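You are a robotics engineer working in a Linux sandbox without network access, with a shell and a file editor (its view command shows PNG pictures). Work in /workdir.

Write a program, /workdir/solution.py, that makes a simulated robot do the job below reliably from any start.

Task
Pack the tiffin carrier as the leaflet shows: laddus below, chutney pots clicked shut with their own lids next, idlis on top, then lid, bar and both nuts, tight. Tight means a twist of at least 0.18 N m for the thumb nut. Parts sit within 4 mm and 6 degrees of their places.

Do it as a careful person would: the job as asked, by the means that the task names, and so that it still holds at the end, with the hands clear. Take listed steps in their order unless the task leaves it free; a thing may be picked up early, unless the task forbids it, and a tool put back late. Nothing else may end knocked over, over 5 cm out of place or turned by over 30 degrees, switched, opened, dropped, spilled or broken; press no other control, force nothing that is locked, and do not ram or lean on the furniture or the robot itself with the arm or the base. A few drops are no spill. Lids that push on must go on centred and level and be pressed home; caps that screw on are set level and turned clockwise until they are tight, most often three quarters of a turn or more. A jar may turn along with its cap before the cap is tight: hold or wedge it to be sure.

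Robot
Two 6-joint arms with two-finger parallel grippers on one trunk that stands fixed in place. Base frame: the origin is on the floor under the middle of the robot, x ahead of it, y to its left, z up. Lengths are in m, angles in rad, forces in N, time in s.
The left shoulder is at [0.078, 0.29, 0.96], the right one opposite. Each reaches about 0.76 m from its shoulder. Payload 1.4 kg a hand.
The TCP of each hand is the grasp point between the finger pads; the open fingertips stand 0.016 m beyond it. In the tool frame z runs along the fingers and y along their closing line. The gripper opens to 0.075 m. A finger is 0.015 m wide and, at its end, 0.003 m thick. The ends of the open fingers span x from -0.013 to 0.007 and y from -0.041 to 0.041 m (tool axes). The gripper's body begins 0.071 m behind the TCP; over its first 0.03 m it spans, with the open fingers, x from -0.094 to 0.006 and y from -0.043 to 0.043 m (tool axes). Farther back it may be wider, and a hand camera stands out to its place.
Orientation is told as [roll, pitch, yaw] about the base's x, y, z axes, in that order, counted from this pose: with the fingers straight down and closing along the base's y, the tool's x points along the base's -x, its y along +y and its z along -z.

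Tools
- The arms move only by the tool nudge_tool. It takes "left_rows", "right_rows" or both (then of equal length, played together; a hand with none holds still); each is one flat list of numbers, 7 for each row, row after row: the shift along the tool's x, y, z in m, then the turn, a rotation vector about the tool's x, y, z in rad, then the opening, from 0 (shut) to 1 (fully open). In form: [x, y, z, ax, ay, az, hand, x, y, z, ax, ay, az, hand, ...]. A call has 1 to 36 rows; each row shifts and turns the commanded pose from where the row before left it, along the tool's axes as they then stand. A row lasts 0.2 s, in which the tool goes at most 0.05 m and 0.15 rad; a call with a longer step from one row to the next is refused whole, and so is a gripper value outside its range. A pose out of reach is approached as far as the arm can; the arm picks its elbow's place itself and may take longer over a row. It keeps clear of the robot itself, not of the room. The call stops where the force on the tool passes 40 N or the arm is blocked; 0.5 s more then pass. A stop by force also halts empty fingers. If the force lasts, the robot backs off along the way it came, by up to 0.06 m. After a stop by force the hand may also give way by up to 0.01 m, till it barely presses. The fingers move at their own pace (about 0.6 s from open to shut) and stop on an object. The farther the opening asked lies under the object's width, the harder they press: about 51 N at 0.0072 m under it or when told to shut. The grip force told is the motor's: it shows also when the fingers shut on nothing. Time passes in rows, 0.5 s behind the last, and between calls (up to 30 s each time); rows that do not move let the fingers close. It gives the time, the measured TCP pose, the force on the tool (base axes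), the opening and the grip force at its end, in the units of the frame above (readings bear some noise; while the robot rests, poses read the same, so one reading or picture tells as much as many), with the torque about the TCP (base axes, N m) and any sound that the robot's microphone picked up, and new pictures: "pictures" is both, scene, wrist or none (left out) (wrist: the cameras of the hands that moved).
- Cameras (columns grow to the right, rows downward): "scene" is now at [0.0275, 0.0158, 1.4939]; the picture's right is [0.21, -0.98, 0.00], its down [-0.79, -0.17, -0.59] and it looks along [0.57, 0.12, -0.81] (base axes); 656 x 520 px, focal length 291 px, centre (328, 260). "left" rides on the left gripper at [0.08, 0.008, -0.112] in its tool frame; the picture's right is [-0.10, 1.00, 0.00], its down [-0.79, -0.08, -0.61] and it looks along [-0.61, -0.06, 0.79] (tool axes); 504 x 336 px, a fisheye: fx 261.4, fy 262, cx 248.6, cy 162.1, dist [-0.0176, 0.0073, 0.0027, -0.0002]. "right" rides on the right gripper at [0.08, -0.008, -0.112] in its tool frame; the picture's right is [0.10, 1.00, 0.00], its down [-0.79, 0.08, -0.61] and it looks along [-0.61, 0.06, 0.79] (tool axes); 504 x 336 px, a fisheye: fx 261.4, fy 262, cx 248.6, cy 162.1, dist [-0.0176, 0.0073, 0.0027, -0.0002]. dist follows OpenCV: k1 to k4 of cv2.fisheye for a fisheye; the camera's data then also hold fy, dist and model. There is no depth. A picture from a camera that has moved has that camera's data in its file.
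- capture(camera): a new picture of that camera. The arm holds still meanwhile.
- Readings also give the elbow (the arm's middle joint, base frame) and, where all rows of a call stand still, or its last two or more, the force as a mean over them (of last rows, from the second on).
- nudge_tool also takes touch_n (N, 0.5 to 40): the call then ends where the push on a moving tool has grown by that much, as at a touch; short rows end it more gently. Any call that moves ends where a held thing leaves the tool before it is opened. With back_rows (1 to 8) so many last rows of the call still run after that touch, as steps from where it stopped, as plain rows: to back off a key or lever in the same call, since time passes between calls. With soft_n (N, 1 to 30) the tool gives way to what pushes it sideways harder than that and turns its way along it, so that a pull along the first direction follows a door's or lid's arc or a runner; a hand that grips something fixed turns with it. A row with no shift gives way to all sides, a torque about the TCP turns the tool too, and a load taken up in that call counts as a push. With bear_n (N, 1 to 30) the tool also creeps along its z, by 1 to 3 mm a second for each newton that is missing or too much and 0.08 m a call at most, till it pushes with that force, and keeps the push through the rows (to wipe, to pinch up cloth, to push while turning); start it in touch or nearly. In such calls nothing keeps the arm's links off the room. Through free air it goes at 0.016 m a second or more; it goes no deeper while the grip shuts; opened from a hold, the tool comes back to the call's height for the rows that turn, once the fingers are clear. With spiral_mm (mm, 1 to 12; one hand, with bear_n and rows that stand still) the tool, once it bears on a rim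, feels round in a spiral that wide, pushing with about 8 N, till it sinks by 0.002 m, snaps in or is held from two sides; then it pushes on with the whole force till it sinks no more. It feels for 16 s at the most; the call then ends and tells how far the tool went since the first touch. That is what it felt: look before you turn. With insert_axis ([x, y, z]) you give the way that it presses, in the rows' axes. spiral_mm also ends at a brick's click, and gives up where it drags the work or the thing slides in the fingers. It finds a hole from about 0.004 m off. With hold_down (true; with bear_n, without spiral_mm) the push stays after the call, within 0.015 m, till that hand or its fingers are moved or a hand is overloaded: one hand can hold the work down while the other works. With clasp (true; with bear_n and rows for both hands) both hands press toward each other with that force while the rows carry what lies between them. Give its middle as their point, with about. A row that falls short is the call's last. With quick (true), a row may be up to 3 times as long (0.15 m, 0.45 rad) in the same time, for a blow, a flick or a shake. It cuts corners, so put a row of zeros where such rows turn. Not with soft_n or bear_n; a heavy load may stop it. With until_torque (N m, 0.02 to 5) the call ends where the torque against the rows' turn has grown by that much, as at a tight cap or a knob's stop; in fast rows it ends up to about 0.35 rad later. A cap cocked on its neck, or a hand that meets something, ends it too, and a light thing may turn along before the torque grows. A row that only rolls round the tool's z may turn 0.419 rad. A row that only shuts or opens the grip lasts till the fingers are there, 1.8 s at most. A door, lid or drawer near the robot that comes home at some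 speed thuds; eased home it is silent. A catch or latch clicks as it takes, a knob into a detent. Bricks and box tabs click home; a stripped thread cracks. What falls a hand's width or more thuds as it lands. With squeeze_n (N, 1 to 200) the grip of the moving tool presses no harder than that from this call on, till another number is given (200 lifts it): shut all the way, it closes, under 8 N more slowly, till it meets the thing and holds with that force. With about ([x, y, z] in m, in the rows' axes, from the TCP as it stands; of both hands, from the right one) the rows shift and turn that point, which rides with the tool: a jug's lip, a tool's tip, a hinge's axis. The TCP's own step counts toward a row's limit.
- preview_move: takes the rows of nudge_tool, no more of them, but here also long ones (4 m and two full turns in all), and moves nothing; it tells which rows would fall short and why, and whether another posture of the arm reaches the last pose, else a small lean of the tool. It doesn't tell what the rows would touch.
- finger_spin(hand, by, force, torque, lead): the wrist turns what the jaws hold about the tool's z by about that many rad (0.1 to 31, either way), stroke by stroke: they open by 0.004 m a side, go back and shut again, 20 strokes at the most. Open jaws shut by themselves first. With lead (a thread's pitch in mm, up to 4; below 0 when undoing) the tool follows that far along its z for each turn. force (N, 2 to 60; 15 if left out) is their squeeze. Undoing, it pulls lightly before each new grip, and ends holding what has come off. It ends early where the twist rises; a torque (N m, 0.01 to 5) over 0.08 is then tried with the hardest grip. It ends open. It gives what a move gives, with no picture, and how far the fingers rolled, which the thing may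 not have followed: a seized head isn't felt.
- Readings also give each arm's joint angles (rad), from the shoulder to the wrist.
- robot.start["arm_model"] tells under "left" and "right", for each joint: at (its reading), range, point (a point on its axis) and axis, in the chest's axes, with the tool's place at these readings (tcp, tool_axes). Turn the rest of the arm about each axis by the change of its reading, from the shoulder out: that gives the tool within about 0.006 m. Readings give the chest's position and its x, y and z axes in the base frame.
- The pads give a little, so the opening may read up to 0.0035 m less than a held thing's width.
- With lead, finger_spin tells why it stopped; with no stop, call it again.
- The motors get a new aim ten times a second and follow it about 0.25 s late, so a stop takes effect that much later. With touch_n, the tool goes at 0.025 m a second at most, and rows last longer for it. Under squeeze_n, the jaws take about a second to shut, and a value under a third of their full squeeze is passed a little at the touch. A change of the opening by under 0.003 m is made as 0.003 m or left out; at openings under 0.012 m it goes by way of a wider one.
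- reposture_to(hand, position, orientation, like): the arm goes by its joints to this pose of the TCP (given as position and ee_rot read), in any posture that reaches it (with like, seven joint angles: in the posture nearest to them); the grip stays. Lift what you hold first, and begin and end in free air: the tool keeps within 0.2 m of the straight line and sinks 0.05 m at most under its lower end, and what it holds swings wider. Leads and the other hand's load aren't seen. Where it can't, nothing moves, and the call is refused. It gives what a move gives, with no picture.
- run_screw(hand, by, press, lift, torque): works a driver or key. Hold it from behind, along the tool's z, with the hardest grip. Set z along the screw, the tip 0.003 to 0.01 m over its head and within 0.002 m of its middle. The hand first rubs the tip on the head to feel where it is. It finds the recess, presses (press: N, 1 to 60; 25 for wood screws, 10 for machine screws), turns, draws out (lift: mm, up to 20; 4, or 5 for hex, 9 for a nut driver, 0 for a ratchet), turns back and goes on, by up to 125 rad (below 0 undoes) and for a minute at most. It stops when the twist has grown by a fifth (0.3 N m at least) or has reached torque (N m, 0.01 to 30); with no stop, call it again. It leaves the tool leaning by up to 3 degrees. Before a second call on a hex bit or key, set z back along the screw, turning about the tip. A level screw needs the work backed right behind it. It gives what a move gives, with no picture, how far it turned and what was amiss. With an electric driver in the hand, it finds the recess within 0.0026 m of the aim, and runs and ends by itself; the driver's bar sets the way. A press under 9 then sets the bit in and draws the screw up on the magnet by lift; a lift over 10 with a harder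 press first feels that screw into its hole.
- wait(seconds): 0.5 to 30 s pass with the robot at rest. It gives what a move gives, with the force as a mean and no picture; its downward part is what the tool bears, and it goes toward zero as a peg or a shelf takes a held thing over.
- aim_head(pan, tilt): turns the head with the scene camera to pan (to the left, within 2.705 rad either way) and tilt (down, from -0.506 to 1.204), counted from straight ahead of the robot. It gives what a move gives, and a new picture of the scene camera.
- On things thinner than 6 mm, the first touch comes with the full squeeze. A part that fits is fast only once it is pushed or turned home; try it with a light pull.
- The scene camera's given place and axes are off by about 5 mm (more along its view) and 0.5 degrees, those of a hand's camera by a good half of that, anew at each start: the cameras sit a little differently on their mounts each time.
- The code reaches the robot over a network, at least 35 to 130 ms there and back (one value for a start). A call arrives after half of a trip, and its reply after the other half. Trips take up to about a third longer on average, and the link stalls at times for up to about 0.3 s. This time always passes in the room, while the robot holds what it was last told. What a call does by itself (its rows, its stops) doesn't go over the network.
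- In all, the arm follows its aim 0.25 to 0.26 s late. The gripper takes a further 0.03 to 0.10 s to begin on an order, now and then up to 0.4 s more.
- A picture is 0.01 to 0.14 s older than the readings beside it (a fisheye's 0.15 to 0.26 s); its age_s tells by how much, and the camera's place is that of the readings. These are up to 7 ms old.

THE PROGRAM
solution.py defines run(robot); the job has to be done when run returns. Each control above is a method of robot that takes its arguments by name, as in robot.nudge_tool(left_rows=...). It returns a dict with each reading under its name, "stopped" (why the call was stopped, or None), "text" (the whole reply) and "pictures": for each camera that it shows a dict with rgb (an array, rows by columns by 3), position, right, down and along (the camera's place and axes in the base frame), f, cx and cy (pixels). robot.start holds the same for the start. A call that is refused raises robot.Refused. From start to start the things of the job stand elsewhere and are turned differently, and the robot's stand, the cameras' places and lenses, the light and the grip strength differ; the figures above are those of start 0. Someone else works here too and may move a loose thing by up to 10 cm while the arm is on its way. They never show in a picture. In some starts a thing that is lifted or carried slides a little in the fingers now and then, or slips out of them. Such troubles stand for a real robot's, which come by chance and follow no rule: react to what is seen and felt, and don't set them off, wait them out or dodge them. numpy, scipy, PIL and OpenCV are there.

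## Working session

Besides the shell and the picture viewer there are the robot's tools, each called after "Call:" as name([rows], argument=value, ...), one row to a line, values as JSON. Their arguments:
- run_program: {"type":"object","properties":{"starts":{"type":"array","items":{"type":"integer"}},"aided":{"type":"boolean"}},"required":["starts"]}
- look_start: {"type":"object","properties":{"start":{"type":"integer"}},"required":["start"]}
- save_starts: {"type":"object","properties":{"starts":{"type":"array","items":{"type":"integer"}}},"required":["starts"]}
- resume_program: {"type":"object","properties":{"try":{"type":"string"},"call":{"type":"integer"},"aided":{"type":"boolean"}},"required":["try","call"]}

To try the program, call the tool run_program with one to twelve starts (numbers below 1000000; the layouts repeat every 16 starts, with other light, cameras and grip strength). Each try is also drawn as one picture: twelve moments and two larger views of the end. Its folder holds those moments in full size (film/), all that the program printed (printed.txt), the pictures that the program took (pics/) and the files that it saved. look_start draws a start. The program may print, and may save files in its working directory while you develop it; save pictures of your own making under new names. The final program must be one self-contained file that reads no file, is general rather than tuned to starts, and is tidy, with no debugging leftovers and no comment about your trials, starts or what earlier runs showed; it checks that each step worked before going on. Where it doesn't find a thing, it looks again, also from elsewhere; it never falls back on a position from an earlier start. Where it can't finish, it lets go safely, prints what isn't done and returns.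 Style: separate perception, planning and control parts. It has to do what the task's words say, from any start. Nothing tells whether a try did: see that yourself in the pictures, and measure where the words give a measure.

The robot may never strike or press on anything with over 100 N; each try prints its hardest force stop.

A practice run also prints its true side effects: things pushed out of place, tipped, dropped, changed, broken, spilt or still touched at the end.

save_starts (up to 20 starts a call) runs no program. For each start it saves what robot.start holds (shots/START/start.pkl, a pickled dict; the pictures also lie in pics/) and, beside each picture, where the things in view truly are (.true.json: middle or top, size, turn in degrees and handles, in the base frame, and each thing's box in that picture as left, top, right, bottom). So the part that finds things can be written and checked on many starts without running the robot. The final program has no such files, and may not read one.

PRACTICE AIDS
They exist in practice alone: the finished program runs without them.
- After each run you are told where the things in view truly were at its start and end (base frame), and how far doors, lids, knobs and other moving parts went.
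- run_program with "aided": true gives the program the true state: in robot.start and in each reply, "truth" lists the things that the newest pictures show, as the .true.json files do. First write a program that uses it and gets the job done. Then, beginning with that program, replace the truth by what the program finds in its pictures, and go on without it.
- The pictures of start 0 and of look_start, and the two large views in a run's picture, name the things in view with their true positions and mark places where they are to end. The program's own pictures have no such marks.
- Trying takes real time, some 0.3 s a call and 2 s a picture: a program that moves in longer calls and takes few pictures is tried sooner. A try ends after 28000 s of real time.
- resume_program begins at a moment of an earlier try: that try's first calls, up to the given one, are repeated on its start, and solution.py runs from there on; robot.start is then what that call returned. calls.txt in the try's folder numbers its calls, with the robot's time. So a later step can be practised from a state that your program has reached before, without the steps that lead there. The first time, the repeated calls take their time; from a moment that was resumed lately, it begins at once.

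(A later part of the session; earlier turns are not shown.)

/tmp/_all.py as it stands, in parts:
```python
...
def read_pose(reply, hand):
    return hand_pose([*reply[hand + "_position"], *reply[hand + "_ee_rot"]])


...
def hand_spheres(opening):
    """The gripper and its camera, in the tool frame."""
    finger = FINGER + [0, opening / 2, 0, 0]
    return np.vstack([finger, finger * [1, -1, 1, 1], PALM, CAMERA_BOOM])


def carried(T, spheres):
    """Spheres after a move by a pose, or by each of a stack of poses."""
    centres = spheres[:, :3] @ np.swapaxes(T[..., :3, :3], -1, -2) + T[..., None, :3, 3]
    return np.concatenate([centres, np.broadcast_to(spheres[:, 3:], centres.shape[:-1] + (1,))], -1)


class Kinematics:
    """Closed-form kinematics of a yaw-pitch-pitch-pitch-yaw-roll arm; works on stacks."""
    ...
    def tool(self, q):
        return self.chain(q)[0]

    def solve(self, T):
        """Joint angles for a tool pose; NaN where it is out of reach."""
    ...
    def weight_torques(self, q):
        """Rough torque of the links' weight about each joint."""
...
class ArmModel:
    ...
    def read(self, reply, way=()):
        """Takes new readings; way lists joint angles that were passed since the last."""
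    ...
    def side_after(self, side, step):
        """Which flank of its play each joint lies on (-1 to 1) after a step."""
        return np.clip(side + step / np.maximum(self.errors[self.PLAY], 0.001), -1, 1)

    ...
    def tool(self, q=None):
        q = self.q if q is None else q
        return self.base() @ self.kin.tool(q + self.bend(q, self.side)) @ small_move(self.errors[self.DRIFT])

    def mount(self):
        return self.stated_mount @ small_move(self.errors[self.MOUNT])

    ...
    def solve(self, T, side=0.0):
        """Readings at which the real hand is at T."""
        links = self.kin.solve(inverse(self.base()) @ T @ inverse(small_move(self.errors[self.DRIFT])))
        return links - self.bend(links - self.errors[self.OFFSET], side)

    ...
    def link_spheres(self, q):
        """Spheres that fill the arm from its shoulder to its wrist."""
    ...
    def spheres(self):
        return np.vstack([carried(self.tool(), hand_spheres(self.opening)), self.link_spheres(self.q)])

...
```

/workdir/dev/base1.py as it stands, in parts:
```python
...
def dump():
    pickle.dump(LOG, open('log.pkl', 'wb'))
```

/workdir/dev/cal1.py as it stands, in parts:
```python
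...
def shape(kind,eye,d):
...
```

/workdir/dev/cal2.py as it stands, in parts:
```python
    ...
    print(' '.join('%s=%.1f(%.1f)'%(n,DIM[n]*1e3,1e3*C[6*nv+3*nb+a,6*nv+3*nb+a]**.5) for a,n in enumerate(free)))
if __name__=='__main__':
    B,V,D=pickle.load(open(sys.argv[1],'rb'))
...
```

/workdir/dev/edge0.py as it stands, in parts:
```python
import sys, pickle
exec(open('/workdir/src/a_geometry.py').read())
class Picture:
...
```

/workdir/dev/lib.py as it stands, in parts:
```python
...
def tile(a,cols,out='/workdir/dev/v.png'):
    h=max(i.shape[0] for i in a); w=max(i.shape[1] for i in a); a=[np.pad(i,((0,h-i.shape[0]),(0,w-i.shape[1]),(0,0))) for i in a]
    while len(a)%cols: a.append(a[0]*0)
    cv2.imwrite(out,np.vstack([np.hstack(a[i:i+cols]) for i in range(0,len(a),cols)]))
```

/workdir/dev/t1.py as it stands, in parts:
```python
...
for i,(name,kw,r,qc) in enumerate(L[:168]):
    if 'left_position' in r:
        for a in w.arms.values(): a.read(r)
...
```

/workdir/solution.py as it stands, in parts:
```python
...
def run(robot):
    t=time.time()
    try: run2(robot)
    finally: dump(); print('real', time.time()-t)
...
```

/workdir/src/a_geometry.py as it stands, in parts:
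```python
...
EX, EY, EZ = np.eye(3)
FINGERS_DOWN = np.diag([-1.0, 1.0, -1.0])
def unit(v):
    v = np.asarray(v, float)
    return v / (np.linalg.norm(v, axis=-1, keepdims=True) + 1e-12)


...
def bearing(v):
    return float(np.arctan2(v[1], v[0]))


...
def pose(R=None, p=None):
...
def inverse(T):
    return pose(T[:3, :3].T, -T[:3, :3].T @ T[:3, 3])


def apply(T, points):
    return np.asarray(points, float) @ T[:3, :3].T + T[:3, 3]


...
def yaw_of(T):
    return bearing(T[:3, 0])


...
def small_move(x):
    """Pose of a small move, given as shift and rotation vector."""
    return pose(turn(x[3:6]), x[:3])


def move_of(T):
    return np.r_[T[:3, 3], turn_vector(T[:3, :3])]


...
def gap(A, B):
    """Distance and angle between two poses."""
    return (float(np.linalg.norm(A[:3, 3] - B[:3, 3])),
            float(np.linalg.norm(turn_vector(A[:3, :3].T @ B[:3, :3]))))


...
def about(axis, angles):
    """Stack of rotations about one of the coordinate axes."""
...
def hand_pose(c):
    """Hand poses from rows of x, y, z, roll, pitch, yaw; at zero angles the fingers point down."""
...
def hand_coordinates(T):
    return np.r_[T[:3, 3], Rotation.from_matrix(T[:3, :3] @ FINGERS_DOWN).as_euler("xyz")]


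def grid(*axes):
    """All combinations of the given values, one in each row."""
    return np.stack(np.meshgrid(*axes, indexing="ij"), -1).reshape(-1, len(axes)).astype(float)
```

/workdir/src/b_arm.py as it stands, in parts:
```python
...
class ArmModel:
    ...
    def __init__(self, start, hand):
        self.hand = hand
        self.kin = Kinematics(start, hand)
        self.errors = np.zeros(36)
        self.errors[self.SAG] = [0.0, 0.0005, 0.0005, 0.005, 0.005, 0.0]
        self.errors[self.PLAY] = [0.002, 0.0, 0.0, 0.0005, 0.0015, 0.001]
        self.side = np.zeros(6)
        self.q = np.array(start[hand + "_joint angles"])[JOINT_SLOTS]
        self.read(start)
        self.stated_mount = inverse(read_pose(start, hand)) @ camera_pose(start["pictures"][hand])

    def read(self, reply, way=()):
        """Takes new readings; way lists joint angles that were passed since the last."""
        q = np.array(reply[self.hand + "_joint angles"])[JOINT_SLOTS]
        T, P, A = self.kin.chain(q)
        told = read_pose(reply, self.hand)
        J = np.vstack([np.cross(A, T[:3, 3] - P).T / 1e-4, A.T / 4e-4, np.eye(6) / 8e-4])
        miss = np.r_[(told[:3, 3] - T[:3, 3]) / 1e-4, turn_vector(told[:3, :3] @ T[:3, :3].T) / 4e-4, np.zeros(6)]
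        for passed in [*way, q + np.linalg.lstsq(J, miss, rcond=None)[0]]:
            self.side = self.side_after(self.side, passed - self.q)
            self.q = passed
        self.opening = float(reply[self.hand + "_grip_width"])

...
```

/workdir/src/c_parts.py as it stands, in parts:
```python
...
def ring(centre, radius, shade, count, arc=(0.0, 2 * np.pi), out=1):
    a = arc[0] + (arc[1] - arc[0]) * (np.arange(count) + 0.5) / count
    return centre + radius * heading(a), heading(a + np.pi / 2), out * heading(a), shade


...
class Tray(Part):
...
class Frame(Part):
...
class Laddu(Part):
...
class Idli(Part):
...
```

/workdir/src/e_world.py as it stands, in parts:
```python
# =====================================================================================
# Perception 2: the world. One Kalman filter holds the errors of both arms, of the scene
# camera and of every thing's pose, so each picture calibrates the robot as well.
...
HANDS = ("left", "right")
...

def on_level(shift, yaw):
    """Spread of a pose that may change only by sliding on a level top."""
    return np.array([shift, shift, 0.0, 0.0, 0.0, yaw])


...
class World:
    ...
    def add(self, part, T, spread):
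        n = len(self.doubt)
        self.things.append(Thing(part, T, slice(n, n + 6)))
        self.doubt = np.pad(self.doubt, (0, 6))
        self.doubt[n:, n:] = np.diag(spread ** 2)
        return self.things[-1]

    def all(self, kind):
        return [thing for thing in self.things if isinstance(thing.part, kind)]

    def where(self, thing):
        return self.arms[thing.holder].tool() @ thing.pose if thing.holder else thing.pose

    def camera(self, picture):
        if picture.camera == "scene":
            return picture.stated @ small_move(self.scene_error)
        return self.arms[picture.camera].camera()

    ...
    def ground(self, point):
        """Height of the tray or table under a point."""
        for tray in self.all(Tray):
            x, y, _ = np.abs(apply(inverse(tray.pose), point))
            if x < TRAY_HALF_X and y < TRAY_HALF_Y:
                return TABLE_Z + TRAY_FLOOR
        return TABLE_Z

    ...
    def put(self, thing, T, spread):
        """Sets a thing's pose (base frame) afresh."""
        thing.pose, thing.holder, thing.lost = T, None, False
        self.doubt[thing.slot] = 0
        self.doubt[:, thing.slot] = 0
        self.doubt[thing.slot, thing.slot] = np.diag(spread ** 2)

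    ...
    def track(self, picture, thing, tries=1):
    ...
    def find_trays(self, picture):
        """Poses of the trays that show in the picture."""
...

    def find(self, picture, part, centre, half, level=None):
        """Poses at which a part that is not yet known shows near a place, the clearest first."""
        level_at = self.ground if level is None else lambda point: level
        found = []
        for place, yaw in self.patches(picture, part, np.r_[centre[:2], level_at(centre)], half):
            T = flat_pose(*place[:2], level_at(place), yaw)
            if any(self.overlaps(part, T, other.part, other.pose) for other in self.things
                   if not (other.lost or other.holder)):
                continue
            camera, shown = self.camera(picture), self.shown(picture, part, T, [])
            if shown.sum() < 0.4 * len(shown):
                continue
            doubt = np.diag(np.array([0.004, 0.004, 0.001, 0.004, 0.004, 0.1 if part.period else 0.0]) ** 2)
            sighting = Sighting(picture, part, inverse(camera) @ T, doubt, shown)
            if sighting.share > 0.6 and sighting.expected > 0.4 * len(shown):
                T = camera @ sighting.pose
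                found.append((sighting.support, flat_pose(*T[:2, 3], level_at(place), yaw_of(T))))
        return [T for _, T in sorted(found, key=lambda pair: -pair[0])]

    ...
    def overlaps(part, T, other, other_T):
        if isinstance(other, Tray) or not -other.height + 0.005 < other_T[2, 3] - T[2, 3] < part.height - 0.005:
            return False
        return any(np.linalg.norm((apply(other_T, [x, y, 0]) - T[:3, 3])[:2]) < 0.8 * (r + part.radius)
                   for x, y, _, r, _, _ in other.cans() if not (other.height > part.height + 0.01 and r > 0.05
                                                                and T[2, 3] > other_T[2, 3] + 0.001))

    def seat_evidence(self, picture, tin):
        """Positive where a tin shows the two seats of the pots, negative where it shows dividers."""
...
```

View /workdir/dev/v.png

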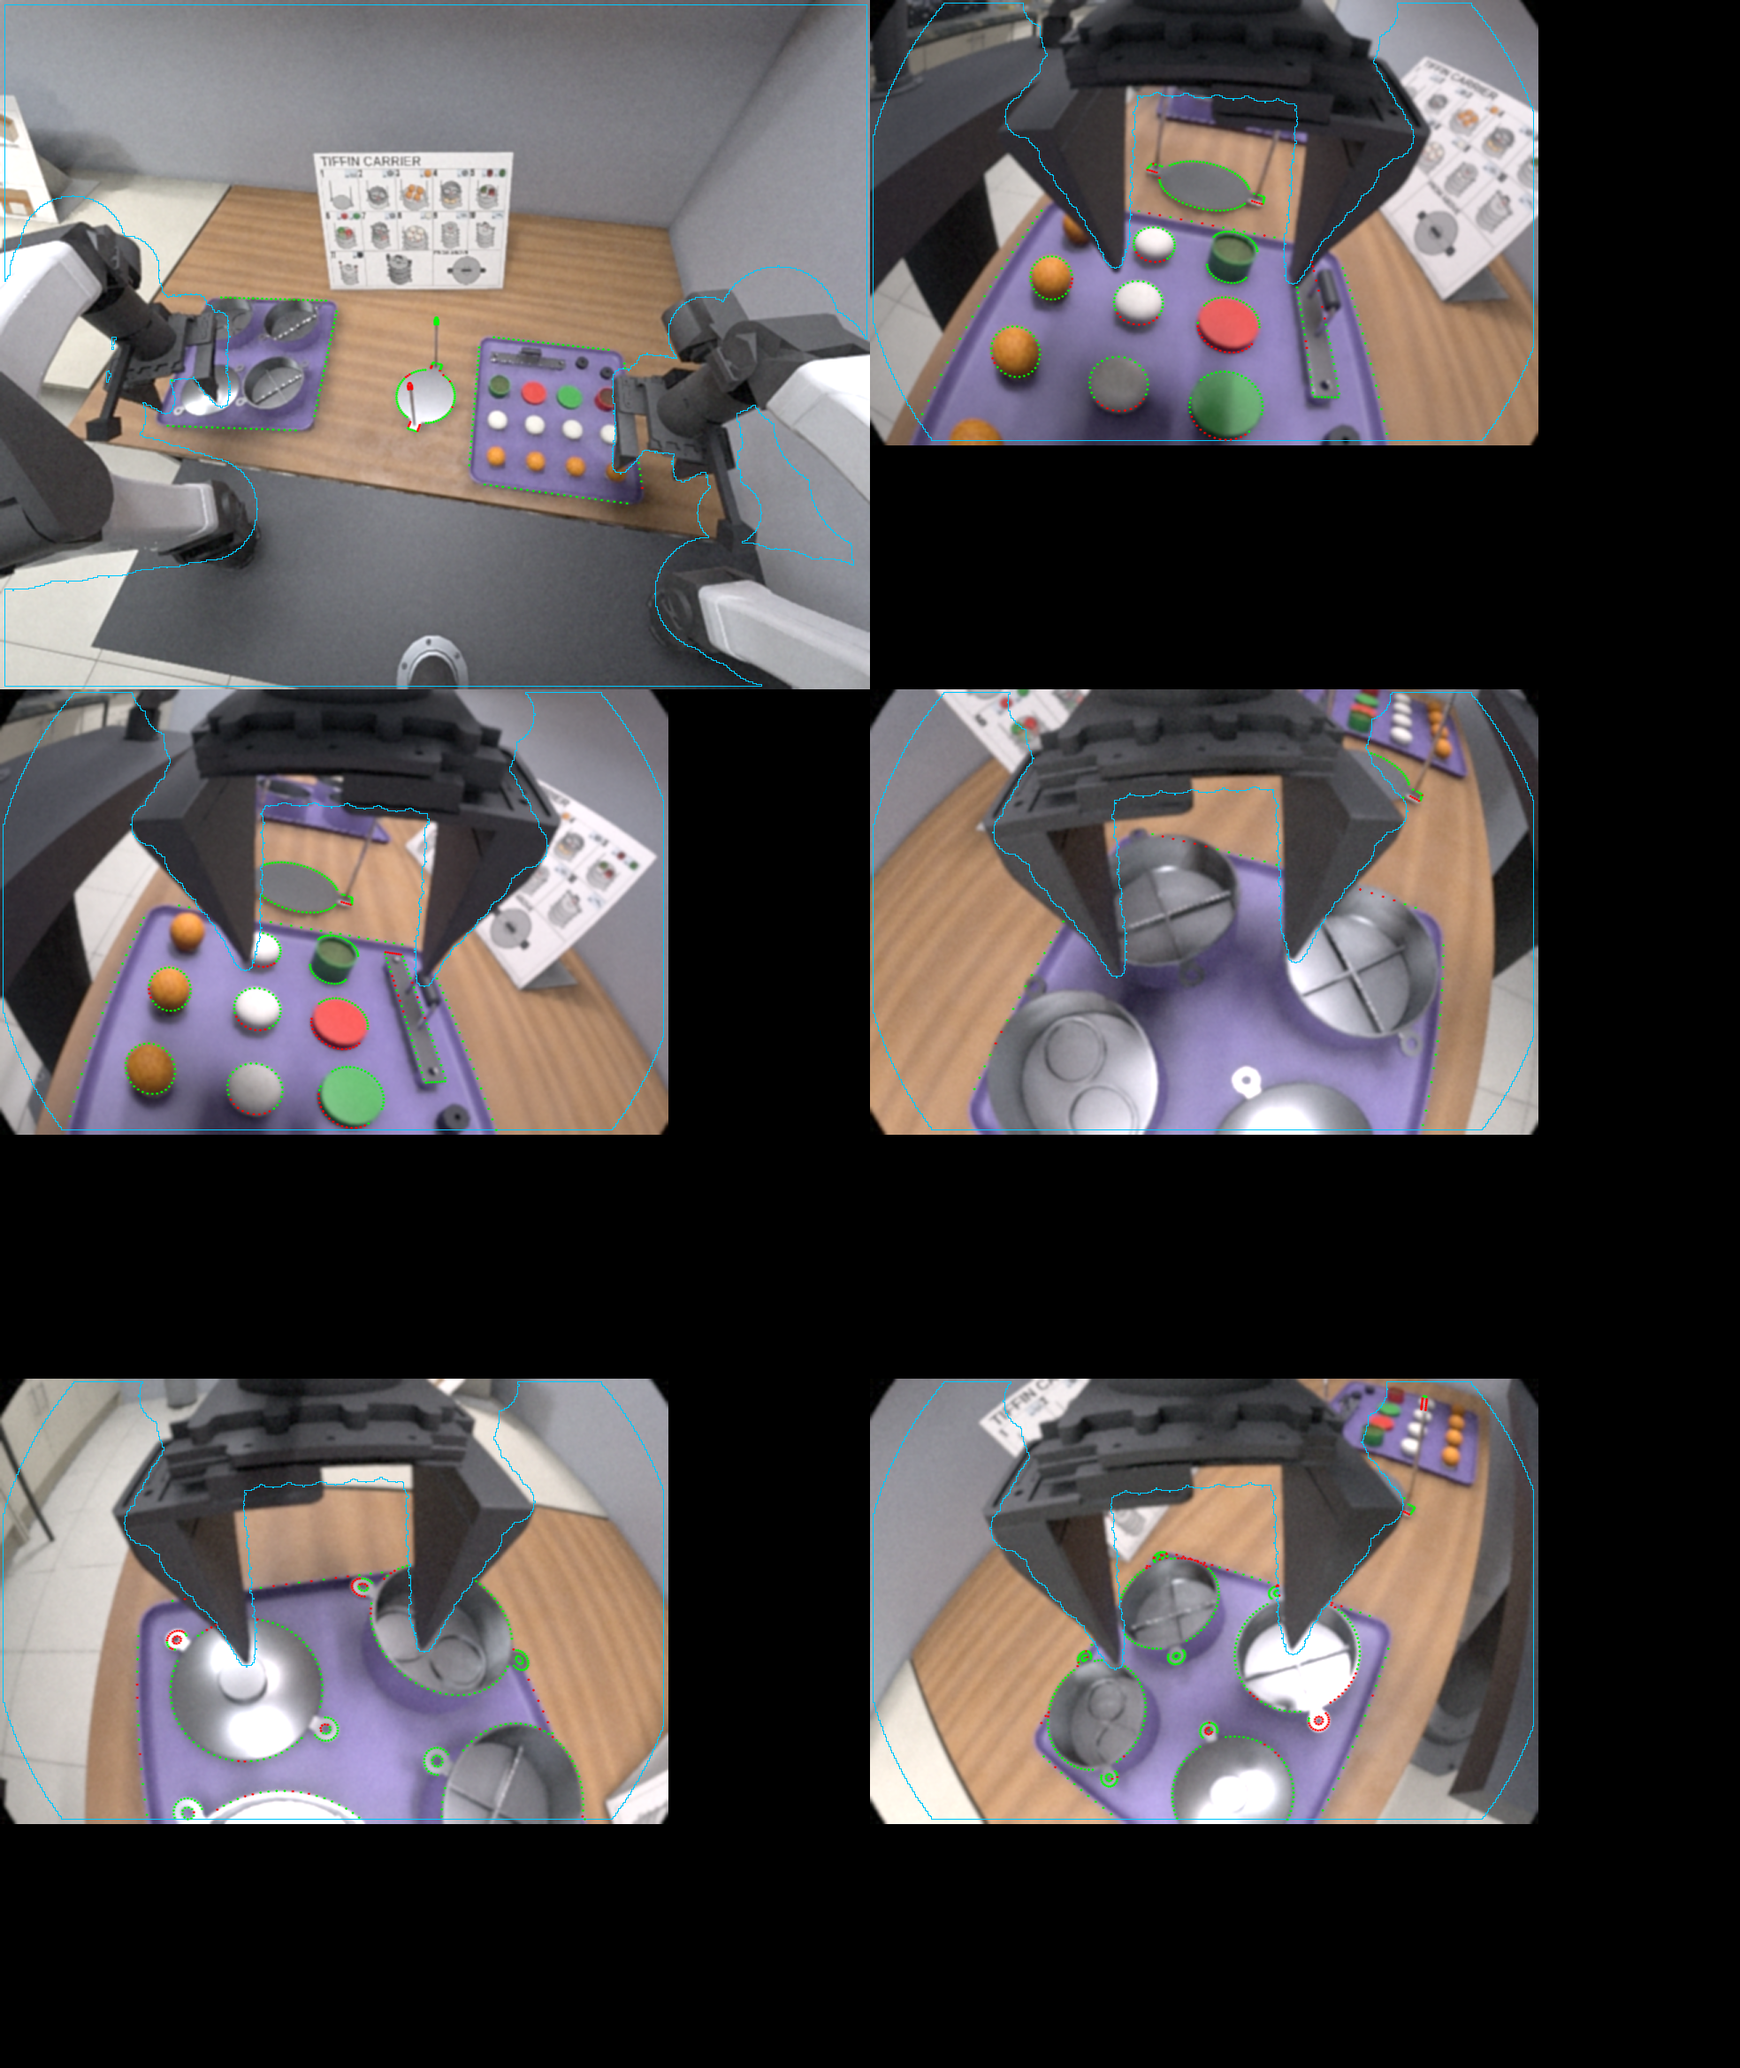

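```bash
cd /workdir && cat > src/f_plan.py <<'EOF'
# =====================================================================================
# Planning: room for the hand, ways between poses, viewpoints, and how to hold things.
# A hand pose is planned as x, y, z, roll, pitch, yaw (see hand_pose).
# =====================================================================================

AMPLE_ROOM = 0.03
ARM_LENGTH = 0.3        # weighs a turn of the hand against a shift
TRUNK_FRONT, TRUNK_TOP = 0.10, 1.0
SIDE_ROOM = {"left": 0.25, "right": 0.10}   # how far past the outer edge of the trays an arm may swing
BACK_ROOM = 0.07                            # and how far past their far edge


def spheres_round(cans):
    """Small spheres along the lower and upper edges of cans."""
    rings = [ring(np.array([x, y, z]), r - 0.002, "", max(6, int(r / 0.0016)))[0]
             for x, y, _, r, bottom, top in cans for z in {bottom + 0.002, max(top - 0.002, bottom + 0.002)}]
    points = np.vstack(rings)
    return np.c_[points, np.full(len(points), 0.002)]


def distance_to_cans(spheres, cans):
    """Least gap between each set of spheres and the cans, which count as standing on the table."""
    flat = np.float32(spheres.reshape(-1, 4))
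    gaps = np.full(len(flat), AMPLE_ROOM, np.float32)
    index = np.arange(len(flat))
    x, y, z, r = flat.T
    for cx, cy, inner, outer, _, top in np.float32(cans[np.argsort(-cans[:, 5])]):
        low = z - r < top + AMPLE_ROOM
        if not low.all():
            index, x, y, z, r = (a[low] for a in (index, x, y, z, r))
        rho = np.sqrt((x - cx) ** 2 + (y - cy) ** 2)
        near = np.flatnonzero(rho - r < outer + AMPLE_ROOM)
        side = np.maximum(rho[near] - outer, inner - rho[near] if inner > 0 else -1)
        above = z[near] - top
        here = np.hypot(np.maximum(side, 0), np.maximum(above, 0)) + np.minimum(np.maximum(side, above), 0) - r[near]
        gaps[index[near]] = np.minimum(gaps[index[near]], here)
    return gaps.reshape(spheres.shape[:-1]).min(-1)


def path_length(way):
    steps = np.diff(way, axis=-2)
    return np.maximum(np.linalg.norm(steps[..., :3], axis=-1), ARM_LENGTH * np.linalg.norm(steps[..., 3:], axis=-1))


def subdivided(way, parts):
    t = (np.arange(parts) / parts)[:, None]
    legs = way[..., :-1, None, :] * (1 - t) + way[..., 1:, None, :] * t
    return np.concatenate([legs.reshape(way.shape[:-2] + (-1, 6)), way[..., -1:, :]], -2)


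class Planner:
    def __init__(self, world):
        self.world = world
        self.unknown_top = TABLE_Z + ROD_TOP     # things not found yet may stand this high
        self.dice = np.random.default_rng(0)

    def load(self, hand):
        """Spheres round what the hand holds, in its tool frame."""
        held = [thing for thing in self.world.things if thing.holder == hand]
        return np.vstack([np.zeros((0, 4))] + [carried(t.pose, spheres_round(t.part.cans())) for t in held])

    def obstacles(self, hand, without=()):
        world = self.world
        cans = [world.cans([*without] + [thing for thing in world.things if thing.holder == hand])]
        x, y = np.linspace(-1, 1, 21) * (TRAY_HALF_X - 0.006), np.linspace(-1, 1, 21) * (TRAY_HALF_Y - 0.006)
        rim = np.vstack([grid(x, y[[0, -1]], [0]), grid(x[[0, -1]], y, [0])])
        for tray in world.all(Tray):
            cans.append(np.c_[apply(tray.pose, rim)[:, :2], np.tile([0, 0.008, 0, TABLE_Z + TRAY_RIM - 0.004], (len(rim), 1))])
        cans.append([[*arm.kin.shoulder[:2], 0, 0.055, 0, 1.05] for arm in world.arms.values()])
        return np.vstack(cans)

    def room(self, hand, T, opening, cans, load=np.zeros((0, 4))):
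        """For each of a stack of hand poses: the least gap to anything, and the joints' slack."""
        arm = self.world.arms[hand]
        q = arm.solve(T)
        slack, gaps = arm.kin.slack(q), np.full(T.shape[:-2], -AMPLE_ROOM)
        reached = slack > -0.2
        own = carried(T[reached], np.vstack([hand_spheres(opening), load]))
        links = arm.link_spheres(q[reached])
        lowest = (own[..., 2] - own[..., 3]).min(-1)
        over_table = lowest - self.unknown_top
        over_table = np.where((self.unknown_top > TABLE_Z) | (over_table < 0), over_table, 3 * over_table)
        trunk = (np.maximum(own[..., 0] - TRUNK_FRONT, own[..., 2] - TRUNK_TOP) - own[..., 3]).min(-1)
        whole = np.concatenate([own[:, ::6], own[:, -len(load) - 12:], links], 1)
        gaps[reached] = np.min([distance_to_cans(own, cans), distance_to_cans(links[:, 9:], cans), over_table, trunk,
                                self.inside_bounds(whole), self.from_other_arm(hand, whole)], 0)
        return gaps, slack

    def inside_bounds(self, spheres):
        trays = np.array([tray.pose[:2, 3] for tray in self.world.all(Tray)])
        if len(trays) < 2:
            return np.full(len(spheres), AMPLE_ROOM)
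        x, y, z, r = np.moveaxis(spheres, -1, 0)
        left = trays[:, 1].max() + TRAY_HALF_Y + SIDE_ROOM["left"] - y
        right = y - (trays[:, 1].min() - TRAY_HALF_Y - SIDE_ROOM["right"])
        back = trays[:, 0].max() + TRAY_HALF_X + BACK_ROOM - x
        return (np.minimum(np.minimum(left, right), back) - r).min(-1) + 0.02

    def from_other_arm(self, hand, spheres):
        other = self.world.arms[other_hand(hand)].spheres()
        other = np.vstack([other[:-30:5], other[-30:]])
        gaps = np.full(len(spheres), AMPLE_ROOM)
        near = np.flatnonzero(np.abs(spheres[..., 1, None] - np.percentile(other[:, 1], [0, 50, 100])).min((1, 2)) < 0.14)
        for chunk in np.array_split(near, len(near) // 200 + 1):
            part = spheres[chunk]
            squares = ((part[..., :3] ** 2).sum(-1)[..., None] + (other[:, :3] ** 2).sum(-1)
                       - 2 * part[..., :3] @ other[:, :3].T)
            gaps[chunk] = (np.sqrt(np.abs(squares)) - part[..., 3:] - other[:, 3]).min((1, 2), initial=1.0) - 0.01
        return gaps

    def route(self, hand, goal, opening, level):
        """Corners of a clear way from where the hand is to the goal; level keeps its lean between the ends' leans."""
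        ends = np.array([hand_coordinates(self.world.arms[hand].tool()), hand_coordinates(goal)])
        cans, load = self.obstacles(hand), self.load(hand)
        end_gaps, end_slack = self.room(hand, hand_pose(ends), opening, cans, load)

        def fault(ways, parts):
            poses = subdivided(ways, parts)
            gaps, slack = self.room(hand, hand_pose(poses), opening, cans, load)
            away = [np.linalg.norm(poses[..., :3] - end[:3], axis=-1) for end in ends]
            wanted = np.minimum(np.minimum(*(g - 0.002 + 0.2 * d for g, d in zip(end_gaps, away))), 0.018)
            return np.maximum((wanted - gaps).max(-1), 0) + 0.2 * np.maximum(min(0.03, *end_slack) - 0.005 - slack.min(-1), 0)

        if fault(ends[None], 30)[0] == 0:
            return ends
        middle = ends + [[0.15], [-0.15]] * (ends[1] - ends[0]) + [0, 0, 0.03, 0, 0, 0]
        spread = np.tile([0.06, 0.05, 0.05, 0.0, 0.0 if level else 0.2, 0.3], (2, 1))
        best, least = None, np.inf
        for round_ in range(9):
            corners = middle + spread * self.dice.normal(size=(50, 2, 6)) * self.dice.uniform(0.2, 1.2, (50, 1, 1))
            ways = np.concatenate([np.tile(ends[:1], (50, 1, 1)), corners, np.tile(ends[1:], (50, 1, 1))], 1)
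            faults = fault(ways, 10)
            costs = 40 * faults + path_length(ways).sum(-1)
            order = np.argsort(costs)
            if costs[order[0]] < least:
                best, least, left_over = ways[order[0]], costs[order[0]], faults[order[0]]
            if left_over == 0 and round_ >= 1:
                break
            middle, spread = (best[1:3] + corners[order[:5]].mean(0)) / 2, spread * 0.85
        if left_over > 0.008:
            raise Setback(f"the {hand} hand finds no clear way")
        return best

    def timed(self, hand, way, opening, pace):
        """One pose for each row: slow where there is little room and toward the ends."""
        dense = subdivided(way, 24)
        along = np.r_[0, np.cumsum(path_length(dense))]
        gaps = self.room(hand, hand_pose(dense), opening, self.obstacles(hand), self.load(hand))[0]
        limits = np.clip(gaps, min(0.006, pace), pace)
        limits = (limits + 0.4 * np.abs(along[:, None] - along)).min(1)
        marks = [0.0]
        while marks[-1] < along[-1]:
            ease = min(0.004 + 0.7 * marks[-1], 0.0012 + 0.55 * (along[-1] - marks[-1]))
            marks.append(min(marks[-1] + min(np.interp(marks[-1], along, limits), ease), along[-1]))
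        return hand_pose(np.array([np.interp(marks[1:] or [0.0], along, column) for column in dense.T]).T)

    def viewpoints(self, hand, point, distances, count, opening=MAX_OPENING):
        """Hand poses, as unlike each other as may be, from which its camera has a point in plain view."""
        arm, n = self.world.arms[hand], 1200
        outward = bearing(point - arm.kin.shoulder)
        draw = self.dice.uniform
        R = (about(2, outward + draw(-0.4, 0.4, n)) @ about(1, -draw(-0.2, 0.6, n)) @ about(0, draw(-0.25, 0.25, n))
             @ about(2, draw(-1.3, 1.3, n)) @ FINGERS_DOWN)
        T = np.tile(np.eye(4), (n, 1, 1))
        T[:, :3, :3] = R
        T[:, :3, 3] = point - R @ arm.mount()[:3, 3] - (R @ unit([-0.33, 0, 0.94])) * draw(*distances, (n, 1))
        T = T[arm.slack(T) > 0.08]
        T = T[self.room(hand, T, opening, self.obstacles(hand), self.load(hand))[0] > 0.025]
        if len(T) == 0:
            return []
        q = arm.solve(T) * [2, 2, 2, 1.5, 1.5, 0.7]
        chosen = [np.linalg.norm(q - np.median(q, 0), axis=1).argmin()]
        while len(chosen) < count:
            chosen.append(np.linalg.norm(q[:, None] - q[chosen], axis=2).min(1).argmax())
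        tour = chosen[:1]
        while set(chosen) - set(tour):
            tour.append(min(set(chosen) - set(tour), key=lambda i: np.linalg.norm(q[i] - q[tour[-1]])))
        return list(T[tour])

    def ease(self, hand, T, opening, cans, lift, load=np.zeros((0, 4))):
        """How well poses suit the hand, as a gap in m: room round it, and reach there and lifted."""
        arm = self.world.arms[hand]
        raised = T.copy()
        raised[..., 2, 3] += lift
        ease = 0.1 * np.minimum(arm.slack(T), arm.slack(raised) + 0.02) - 0.001
        fit = ease > 0
        ease[fit] = np.minimum(ease[fit], self.room(hand, T[fit], opening, cans, load)[0])
        return ease


EOF
cat > src/g_control.py <<'EOF'
# =====================================================================================
# Control: turns wanted poses of the real hand into rows, ahead of the joints' friction.
# =====================================================================================

STIFFNESS = np.array([80.0, 80.0, 80.0, 10.0, 10.0, 10.0])
LAG = np.array([0.0, 0.0, 0.0, 0.08, 0.08, 0.08])
ROW_TIME, MOST_ROWS = 0.2, 36
FULL_SQUEEZE = 200


class Friction:
    """Learns for each joint how far its aim must lead it: a bias, and a band to either side."""

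    def __init__(self, kin):
        self.kin = kin
        self.state = np.zeros((6, 2))
        self.doubt = np.tile(np.eye(2) * 0.005 ** 2, (6, 1, 1))

    def band(self, q):
        torques = np.abs(self.kin.weight_torques(q))
        return np.array([0.007, 0.004, 0.012, 0.018, 0.016, 0.014]) + torques * [0, 0.0023, 0.0015, 0.003, 0.003, 0]

    def lead(self, q, side):
        return self.state[:, 0] + side * (self.band(q) + self.state[:, 1])

    def forget(self, bias, band):
        self.doubt += np.diag([bias ** 2, band ** 2])

    def learn(self, q, side, lead):
        H = np.stack([np.ones(6), side], 1)
        spread = np.einsum("jab,jb->ja", self.doubt, H)
        gain = spread / ((spread * H).sum(1) + 0.001 ** 2)[:, None] * np.abs(side)[:, None]
        self.state += gain * np.clip(lead - self.lead(q, side), -0.012, 0.012)[:, None]
        self.doubt -= gain[:, :, None] * spread[:, None, :]


class Hand:
    def __init__(self, robot, world, planner, name):
        self.robot, self.world, self.planner, self.name = robot, world, planner, name
        self.arm = world.arms[name]
        self.friction = Friction(self.arm.kin)
        self.aim = self.arm.q       # joint angles of the commanded pose
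        self.in_step = False        # whether aim is known to be what the robot was told
        self.opening = MAX_OPENING  # as commanded
        self.squeeze = FULL_SQUEEZE
        self.reply = robot.start

    @property
    def at(self):
        return self.arm.tool()

    @property
    def width(self):
        return self.arm.opening

    # ---- calls ----

    def take_readings(self, reply, way=()):
        self.reply = reply
        for name, arm in self.world.arms.items():
            arm.read(reply, way if name == self.name else ())

    def synchronise(self):
        """Makes the commanded pose a known one: where the hand is."""
        T = self.arm.kin.tool(self.arm.q)
        c = [float(v) for v in hand_coordinates(T)]
        self.aim = self.arm.q
        try:
            self.take_readings(self.robot.reposture_to(hand=self.name, position=c[:3], orientation=c[3:],
                                                       like=[float(v) for v in np.insert(self.arm.q, 2, 0.0)]))
            self.in_step = True
        except self.robot.Refused:
            self.in_step = False

    def send(self, aims, way=(), **options):
        """Plays joint aims, one a row. Raises a Setback if the robot stops short."""
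        rows, last = [], self.aim
        for aim in aims:
            distance, angle = gap(*self.arm.kin.tool(np.array([last, aim])))
            count = int(max(distance / 0.046, angle / 0.138)) + 1
            between = np.linspace(last, aim, count + 1)
            T = self.arm.kin.tool(between)
            rows += [(move_of(inverse(T[i]) @ T[i + 1]), between[i + 1]) for i in range(count)]
            last = aim
        for first in range(0, len(rows), MOST_ROWS):
            batch = rows[first:first + MOST_ROWS]
            flat = [float(v) for row, _ in batch for v in (*row, self.opening / MAX_OPENING)]
            reply = self.robot.nudge_tool(**{self.name + "_rows": flat}, **options)
            stopped = reply["stopped"] or ("commanded pose is now" in reply["text"] and "it fell short")
            self.take_readings(reply, way if first + MOST_ROWS >= len(rows) and not stopped else ())
            self.aim = batch[-1][1]
            if stopped:
                self.aim, self.in_step = self.arm.q, False
                raise Stopped(f"the {self.name} hand was stopped: {stopped}")

    def within_limits(self, q):
        limits = self.arm.kin.limits
        return np.clip(q, limits[:, 0] + 0.003, limits[:, 1] - 0.003)

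    # ---- moves ----

    def follow(self, poses, rest=2, free=True):
        """Takes the real hand through poses, one a row."""
        arm, way, sides = self.arm, [], []
        q, flank = arm.q, arm.side
        side = np.clip((self.aim - q - self.friction.state[:, 0]) / self.friction.band(q), -1, 1)
        for T in poses:
            flank = arm.side_after(flank, arm.solve(T, flank) - q)
            target = arm.solve(T, flank)
            if arm.kin.slack(target) < -0.03:
                raise Setback(f"the {self.name} hand cannot reach that far")
            side = np.clip(side + (target - q) / 0.0015, -1, 1)
            q = target
            way.append(q)
            sides.append(side)
        way, sides = np.array(way), np.array(sides)
        speeds = np.diff(np.vstack([arm.q, way]), axis=0) / ROW_TIME
        aims = way + self.friction.lead(way, 0.95 * sides)
        before = arm.q
        self.send(self.within_limits(np.vstack([aims + LAG * speeds] + [aims[-1]] * rest)), way[:-3])
        travel = min(np.linalg.norm(way[-1] - before), 1.0)
        self.friction.forget(0.0003 + 0.003 * travel, 0.0003 + 0.002 * travel)
        if free:
            steady = np.abs(way[-1] - np.vstack([before, way])[max(len(way) - 6, 0)]) > 0.004
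            self.friction.learn(arm.q, np.round(sides[-1]) * (steady & (np.abs(sides[-1]) == 1)), self.aim - arm.q)

    def go(self, goal, pace=0.028, level=False):
        """Goes to a pose by a clear way."""
        if not self.in_step:
            self.synchronise()
        opening = max(self.width, self.opening)
        self.follow(self.planner.timed(self.name, self.planner.route(self.name, goal, opening, level), opening, pace))

    def straight(self, goal, pace=0.012, free=True):
        way = np.array([hand_coordinates(self.at), hand_coordinates(goal)])
        self.follow(self.planner.timed(self.name, way, self.width, pace), free=free)

    def trim(self, goal, free=True):
        """One small corrective step toward a pose; joints that are near enough stay put."""
        arm, before = self.arm, self.arm.q
        error = arm.solve(goal, arm.side) - before
        side = np.sign(error) * (np.abs(error) > [0.0003, 0.0003, 0.0004, 0.0007, 0.0007, 0.0012])
        error = arm.solve(goal, arm.side_after(arm.side, error * np.abs(side))) - before
        now, usual = self.aim - before, self.friction.lead(before, side)
        lead = np.where(side * (now - usual) > -0.002, now, usual - 0.0007 * side)
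        lead = usual + np.clip(lead - usual, -0.008, 0.008)
        aim = self.within_limits(before + np.where(side == 0, usual + 0.6 * (now - usual), error + lead))
        self.send([self.aim + 0.7 * (aim - self.aim), aim, aim])
        self.friction.forget(0.0003, 0.0003)
        if free:
            self.friction.learn(arm.q, side * (side * (arm.q - before) > 0.0005), self.aim - arm.q)

    def settle(self, goal, within=0.0004, tries=5):
        """Corrects the pose till it is right; the turn counts as the shift it gives at the rods' distance."""
        for _ in range(tries):
            distance, angle = gap(self.at, goal)
            if max(distance, ROD_X * angle) < within:
                return True
            self.trim(goal)
        return False

    def set_grip(self, opening, squeeze=FULL_SQUEEZE, rows=3):
        self.opening = float(np.clip(opening, 0.0, MAX_OPENING))
        options = {} if squeeze == self.squeeze else {"squeeze_n": squeeze}
        self.squeeze = squeeze
        self.send([self.aim] * rows, **options)

    def look(self, tries=1):
        picture = self.world.develop(self.name, self.robot.capture(camera=self.name)["pictures"][self.name])
        self.world.observe(picture, tries)
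        return picture


EOF
python3 - <<'EOF'
s=open('/workdir/src/a_geometry.py').read()
s=s.replace('''# =====================================================================================
# Geometry helpers.''','''
class Setback(Exception):
    """Something did not go as planned; the step may be tried again."""


class Stopped(Setback):
    """The robot ended a move early."""


# =====================================================================================
# Geometry helpers.''')
open('/workdir/src/a_geometry.py','w').write(s)
s=open('/workdir/src/e_world.py').read()
s=s.replace('''def on_level(shift''','''def other_hand(hand):
    return HANDS[1 - HANDS.index(hand)]


def on_level(shift''')
s=s.replace('''    def find(self, picture, part, centre, half, level=None):
        """Poses at which a part that is not yet known shows near a place, the clearest first."""''','''    def is_vacant(self, part, T):
        return not any(self.overlaps(part, T, other.part, other.pose) for other in self.things
                       if not (other.lost or other.holder))

    def find(self, picture, part, centre, half, level=None):
        """Poses at which a part that is not yet known shows near a place, the clearest first."""''')
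s=s.replace('''            if any(self.overlaps(part, T, other.part, other.pose) for other in self.things
                   if not (other.lost or other.holder)):
                continue
''','''            if not self.is_vacant(part, T):
                continue
''')
open('/workdir/src/e_world.py','w').write(s)
EOF
cat > src/h_job.py <<'EOF'
# =====================================================================================
# The job.
# =====================================================================================

PARKED = {"left": (0.14, 0.48, 0.99, 0.0, 0.0, 0.9), "right": (0.21, -0.30, 1.0, 0.0, 0.0, 0.0)}
PARTS = {"left": [(Tin(), 3), (Lid(), 1)],
         "right": [(Laddu(), 4), (Idli(), 4), (Cap("red"), 1), (Cap("green"), 1), (Pot("red"), 1), (Pot("green"), 1),
                   (Bar(), 1), (Nut(), 2)]}


def first_spread(part):
    spread = on_level(0.004, 0.08 if part.period else 0.0)
    spread[2] = LADDU_CUP if isinstance(part, Laddu) else 0.0
    return spread


class Job:
    def __init__(self, robot):
        self.robot = robot
        self.world = World(robot.start)
        self.planner = Planner(self.world)
        self.hands = {name: Hand(robot, self.world, self.planner, name) for name in HANDS}
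        self.trays, self.frame, self.seat_votes = {}, None, {}

    # ---- looking round ----

    def park(self, hand):
        hand.go(hand_pose(PARKED[hand.name]))

    def overview(self, pan=0.1, tilt=0.98):
        reply = self.robot.aim_head(pan=pan, tilt=tilt)
        self.hands["left"].take_readings(reply)
        picture = self.world.develop("scene", reply["pictures"]["scene"])
        self.world.observe(picture, 3)
        return picture

    def find_layout(self):
        world = self.world
        for hand in self.hands.values():
            self.park(hand)
        for pan, tilt in ((0.1, 0.98), (0.35, 0.9), (-0.2, 0.9), (0.1, 1.15)):
            picture = self.overview(pan, tilt)
            for T in world.find_trays(picture):
                if all(gap(T, tray.pose)[0] > 0.2 for tray in world.all(Tray)):
                    world.track(picture, world.add(Tray(), T, on_level(0.01, 0.04)), 3)
            if len(world.all(Tray)) == 2:
                self.trays = dict(zip(HANDS, sorted(world.all(Tray), key=lambda tray: -tray.pose[1, 3])))
                middle = np.mean([tray.pose[:3, 3] for tray in self.trays.values()], 0)
                for T in world.find(picture, Frame(), middle, 0.24, TABLE_Z):
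                    if world.ground(T[:3, 3]) == TABLE_Z:
                        self.frame = world.add(Frame(), T, on_level(0.005, 0.1))
                        self.frame.packed = True
                        world.track(picture, self.frame)
                        self.planner.unknown_top = TABLE_Z + TRAY_FLOOR + HANDLE_Z + HANDLE_R
                        return
        raise Setback("the trays and the frame were not found")

    def missing(self, side):
        counts = [(part, count - sum(t.part is part for t in self.world.things)) for part, count in PARTS[side]]
        return [(part, count) for part, count in counts if count > 0]

    def take_stock(self, picture, side):
        world = self.world
        for part, count in self.missing(side):
            for T in world.find(picture, part, self.trays[side].pose[:3, 3], 0.2):
                if count > 0 and world.is_vacant(part, T):
                    world.track(picture, world.add(part, T, first_spread(part)))
                    count -= 1
        for tin in world.all(Tin):
            if tin.sight == "seen":
                self.seat_votes[tin] = self.seat_votes.get(tin, 0.0) + world.seat_evidence(picture, tin)

    def survey(self, side):
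        """Looks at a tray from many sides: this finds its parts and calibrates the arm."""
        hand, tray, fixes = self.hands[side], self.trays[side], 0
        for offset, count in ((-0.02, 7), (0.06, 2), (0.0, 4), (0.08, 4)):
            for view in self.planner.viewpoints(side, tray.pose[:3, 3] + offset * EX, (0.24, 0.36), count):
                hand.go(view)
                picture = hand.look(10 if fixes < 3 else 2)
                fixes += tray.sight == "seen"
                if fixes >= 2 and tray.sight == "seen":
                    self.take_stock(picture, side)
            if fixes >= 8 and not self.missing(side):
                break
        if self.missing(side):
            raise Setback("not found: " + ", ".join(part.name for part, _ in self.missing(side)))
        for view in self.planner.viewpoints(side, self.frame.pose[:3, 3] + 0.04 * EZ, (0.26, 0.38), 2):
            hand.go(view)
            hand.look(3)
        self.park(hand)


EOF
cat > build.sh <<'EOF'
#!/bin/sh
# dev build: ./build.sh dev NAME  (NAME = function in dev/trial.py) ; final: ./build.sh
cd /workdir
cat src/[a-z]_*.py > dev/allcode.py
if [ "$1" = dev ]; then
printf 'import sys; sys.path.insert(0, "/workdir/dev")\nimport harness\ndef run(robot): harness.main(robot, "%s")\n' "$2" > solution.py
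else cp dev/allcode.py solution.py; fi
python3 -m pyflakes dev/allcode.py 2>/dev/null || python3 -m py_compile dev/allcode.py
EOF
chmod +x build.sh
cat > dev/harness.py <<'EOF'
"""Dev only: logs calls, snapshots the world at each picture, checkpoints the job for resume_program."""
import pickle, time, glob, os, traceback, builtins
import allcode
from allcode import *
np.set_printoptions(precision=1, suppress=True, linewidth=220)
STD = ('clock', 'left_', 'right_', 'chest', 'head pan', 'stops so', 'left joints allow', 'right joints allow', 'taken')
class Proxy:
    def __init__(s, robot): s._r = robot; s.start = robot.start; s.Refused = robot.Refused; s.n = 0; s.clock = robot.start['clock']; s.log = open('calls.pkl', 'wb'); s.truth = {}; s.job = None
    def __reduce__(s): return (str, ('robot',))
    def __getattr__(s, name):
        def call(**kw):
            r = getattr(s._r, name)(**kw); s.n += 1; s.clock = r.get('clock', s.clock)
            if r.get('truth'): s.truth = r['truth']
            ex = [l for l in r['text'].split('\n') if not l.startswith(STD)]
            if ex or r.get('stopped'): print('   >>', s.n, name, r.get('stopped'), ex)
            pickle.dump((s.n, name, kw, {k: v for k, v in r.items() if k != 'pictures'}), s.log); s.log.flush()
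            return r
        return call
R = None; VERBOSE = dict(move=True, look=True)
def say(*a): print('[%d]' % R.n, *a)
def mm(v): return np.round(np.asarray(v) * 1e3, 1)
def instrument():
    snaps = open('snaps.pkl', 'wb'); moves = open('moves.pkl', 'wb')
    develop, observe = World.develop, World.observe
    def develop2(w, cam, shot):
        pickle.dump((R.n, cam, shot, w), snaps); snaps.flush(); return develop(w, cam, shot)
    def observe2(w, p, tries=1):
        c0 = w.camera(p); before = {t: t.pose for t in w.things}; observe(w, p, tries); d = move_of(inverse(c0) @ w.camera(p))
        def one(t):
            g = gap(before[t], t.pose)
            return '%s%s%.0f%s' % (t.part.name[:3] + ('C' if isinstance(t.part, Cap) else ''), {'seen': ':', 'missed': '!'}[t.sight], t.share * 100, '(%.1f,%.1f)' % (g[0] * 1e3, np.degrees(g[1])) if g[0] > .0007 or t.holder else '')
        if VERBOSE['look']: say('look', p.camera[0], 'cam %.1fmm %.2fdeg' % (np.linalg.norm(d[:3]) * 1e3, np.degrees(np.linalg.norm(d[3:]))), ' '.join(one(t) for t in w.things if t.sight != 'unseen'))
    World.develop, World.observe = develop2, observe2
    for name in ('follow', 'trim'):
        def wrap_(f, name):
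            def g(h, arg, *a, **k):
                q0, aim0, st = h.arm.q, h.aim, h.friction.state.copy(); f(h, arg, *a, **k); T = arg[-1] if name == 'follow' else arg
                e = h.arm.q - h.arm.solve(T, h.arm.side)
                pickle.dump((R.n, name, h.name, q0, aim0, h.arm.q, h.aim, e, st, h.arm.side), moves); moves.flush()
                if VERBOSE['move']: say(' ', name, h.name[0], len(arg) if name == 'follow' else '', mm(T[:3, 3]).round(), 'err', mm(h.at[:3, 3] - T[:3, 3]), '%.1fdeg' % np.degrees(gap(h.at, T)[1]), 'dq', mm(e), 'lead', mm(h.aim - h.arm.q).round(), 'w', mm(h.width))
            return g
        setattr(Hand, name, wrap_(getattr(Hand, name), name))
def checkpoint(job, tag):
    pickle.dump((R.n, R.clock, tag, job), open('ck_%04d.pkl' % R.n, 'wb')); say('CHECKPOINT', tag)
def restore(robot):
    for f in sorted(glob.glob('/workdir/runs/*/ck_*.pkl'), reverse=True):
        try: n, clock, tag, job = pickle.load(open(f, 'rb'))
        except Exception: continue
        if abs(clock - robot.start['clock']) < 0.25 and all(np.abs(a.q - np.array(robot.start[h + '_joint angles'])[JOINT_SLOTS]).max() < 0.004 for h, a in job.world.arms.items()):
            job.robot = robot
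            for h in job.hands.values(): h.robot = robot
            robot.n = n; print('restored', f, tag); return job, tag
    raise SystemExit('no checkpoint')
def main(robot, name):
    global R
    R = Proxy(robot); instrument(); t = time.time()
    import trial
    try:
        job, tag = restore(R) if robot.start['clock'] > 0 else (Job(R), None)
        getattr(trial, name)(job, tag)
    except Exception: traceback.print_exc(file=__import__('sys').stdout)
    print('calls', R.n, 'clock', R.clock, 'real %.0f' % (time.time() - t), 'cpu %.0f' % time.process_time())
EOF
cat > dev/trial.py <<'EOF'
from harness import *
import harness
def show(job):
    for t in job.world.things: print('  ', t, mm(job.world.where(t)[:3, 3]), '%.1f' % np.degrees(yaw_of(t.pose)), '%.2f' % job.seat_votes.get(t, 0))
    for a in job.world.arms.values(): print(a.hand, *mm(a.errors).reshape(6, 6))
def survey(job, tag):
    job.find_layout(); job.survey('right'); job.survey('left'); job.planner.unknown_top = TABLE_Z
    show(job); checkpoint(job, 'surveyed')
    w = job.world; h = job.hands['right']
    for kind, dz, dist, n in ((Bar, .02, (.13, .2), 4), (Nut, .005, (.125, .17), 3)):
        for v in job.planner.viewpoints('right', w.all(kind)[0].pose[:3, 3] + dz * EZ, dist, n):
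            h.go(v); h.settle(v); h.look()
    for z, n in ((.17, 5), (.02, 3)):
        for v in job.planner.viewpoints('right', job.frame.pose[:3, 3] + z * EZ, (.13, .22), n):
            h.go(v); h.look()
    job.park(h); show(job)
EOF
./build.sh dev survey; cat > dev/fake.py <<'EOF'
"""Kinematic stand-in robot (no pictures) to smoke-test planning code."""
import sys; sys.path.insert(0,'/workdir/dev')
import pickle,time
from allcode import *
class Fake:
    class Refused(Exception): pass
    def __init__(s,n):
        s.start=pickle.load(open(f'/workdir/shots/{n}/start.pkl','rb')); s.r=dict(s.start); s.k={h:Kinematics(s.start,h) for h in HANDS}; s.T={h:read_pose(s.start,h) for h in HANDS}; s.n=0
    def rep(s):
        for h in HANDS:
            c=hand_coordinates(s.T[h]); s.r[h+'_position']=c[:3]; s.r[h+'_ee_rot']=c[3:]; s.r[h+'_joint angles']=np.insert(s.k[h].solve(s.T[h]),2,0)
        s.n+=1; return dict(s.r,stopped=None,text='')
    def reposture_to(s,**k): return s.rep()
    def nudge_tool(s,**k):
        for h in HANDS:
            for r in np.reshape(k.get(h+'_rows',[]),(-1,7)): s.T[h]=s.T[h]@small_move(r); s.r[h+'_grip_width']=r[6]*.075
        return s.rep()
if __name__=='__main__':
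    for n in range(16):
        f=Fake(n); j=Job(f); t=time.time()
        for h in j.hands.values(): j.park(h)
        print(n,f.n,'%.1f'%(time.time()-t),[h.arm.kin.slack(h.arm.q).round(2) for h in j.hands.values()])
EOF
python3 dev/fake.py
```

```text
0 4 0.1 [np.float64(0.19), np.float64(0.08)]
1 4 0.1 [np.float64(0.19), np.float64(0.09)]
2 4 0.0 [np.float64(0.19), np.float64(0.08)]
3 4 0.0 [np.float64(0.19), np.float64(0.08)]
4 4 0.0 [np.float64(0.19), np.float64(0.08)]
5 4 0.0 [np.float64(0.19), np.float64(0.08)]
6 4 0.1 [np.float64(0.19), np.float64(0.11)]
7 4 0.0 [np.float64(0.19), np.float64(0.08)]
8 4 0.1 [np.float64(0.19), np.float64(0.08)]
9 4 0.1 [np.float64(0.19), np.float64(0.08)]
10 4 0.1 [np.float64(0.19), np.float64(0.08)]
11 4 0.1 [np.float64(0.19), np.float64(0.08)]
12 4 0.1 [np.float64(0.19), np.float64(0.08)]
13 4 0.1 [np.float64(0.16), np.float64(0.08)]
14 4 0.1 [np.float64(0.19), np.float64(0.08)]
15 4 0.1 [np.float64(0.15), np.float64(0.08)]
```

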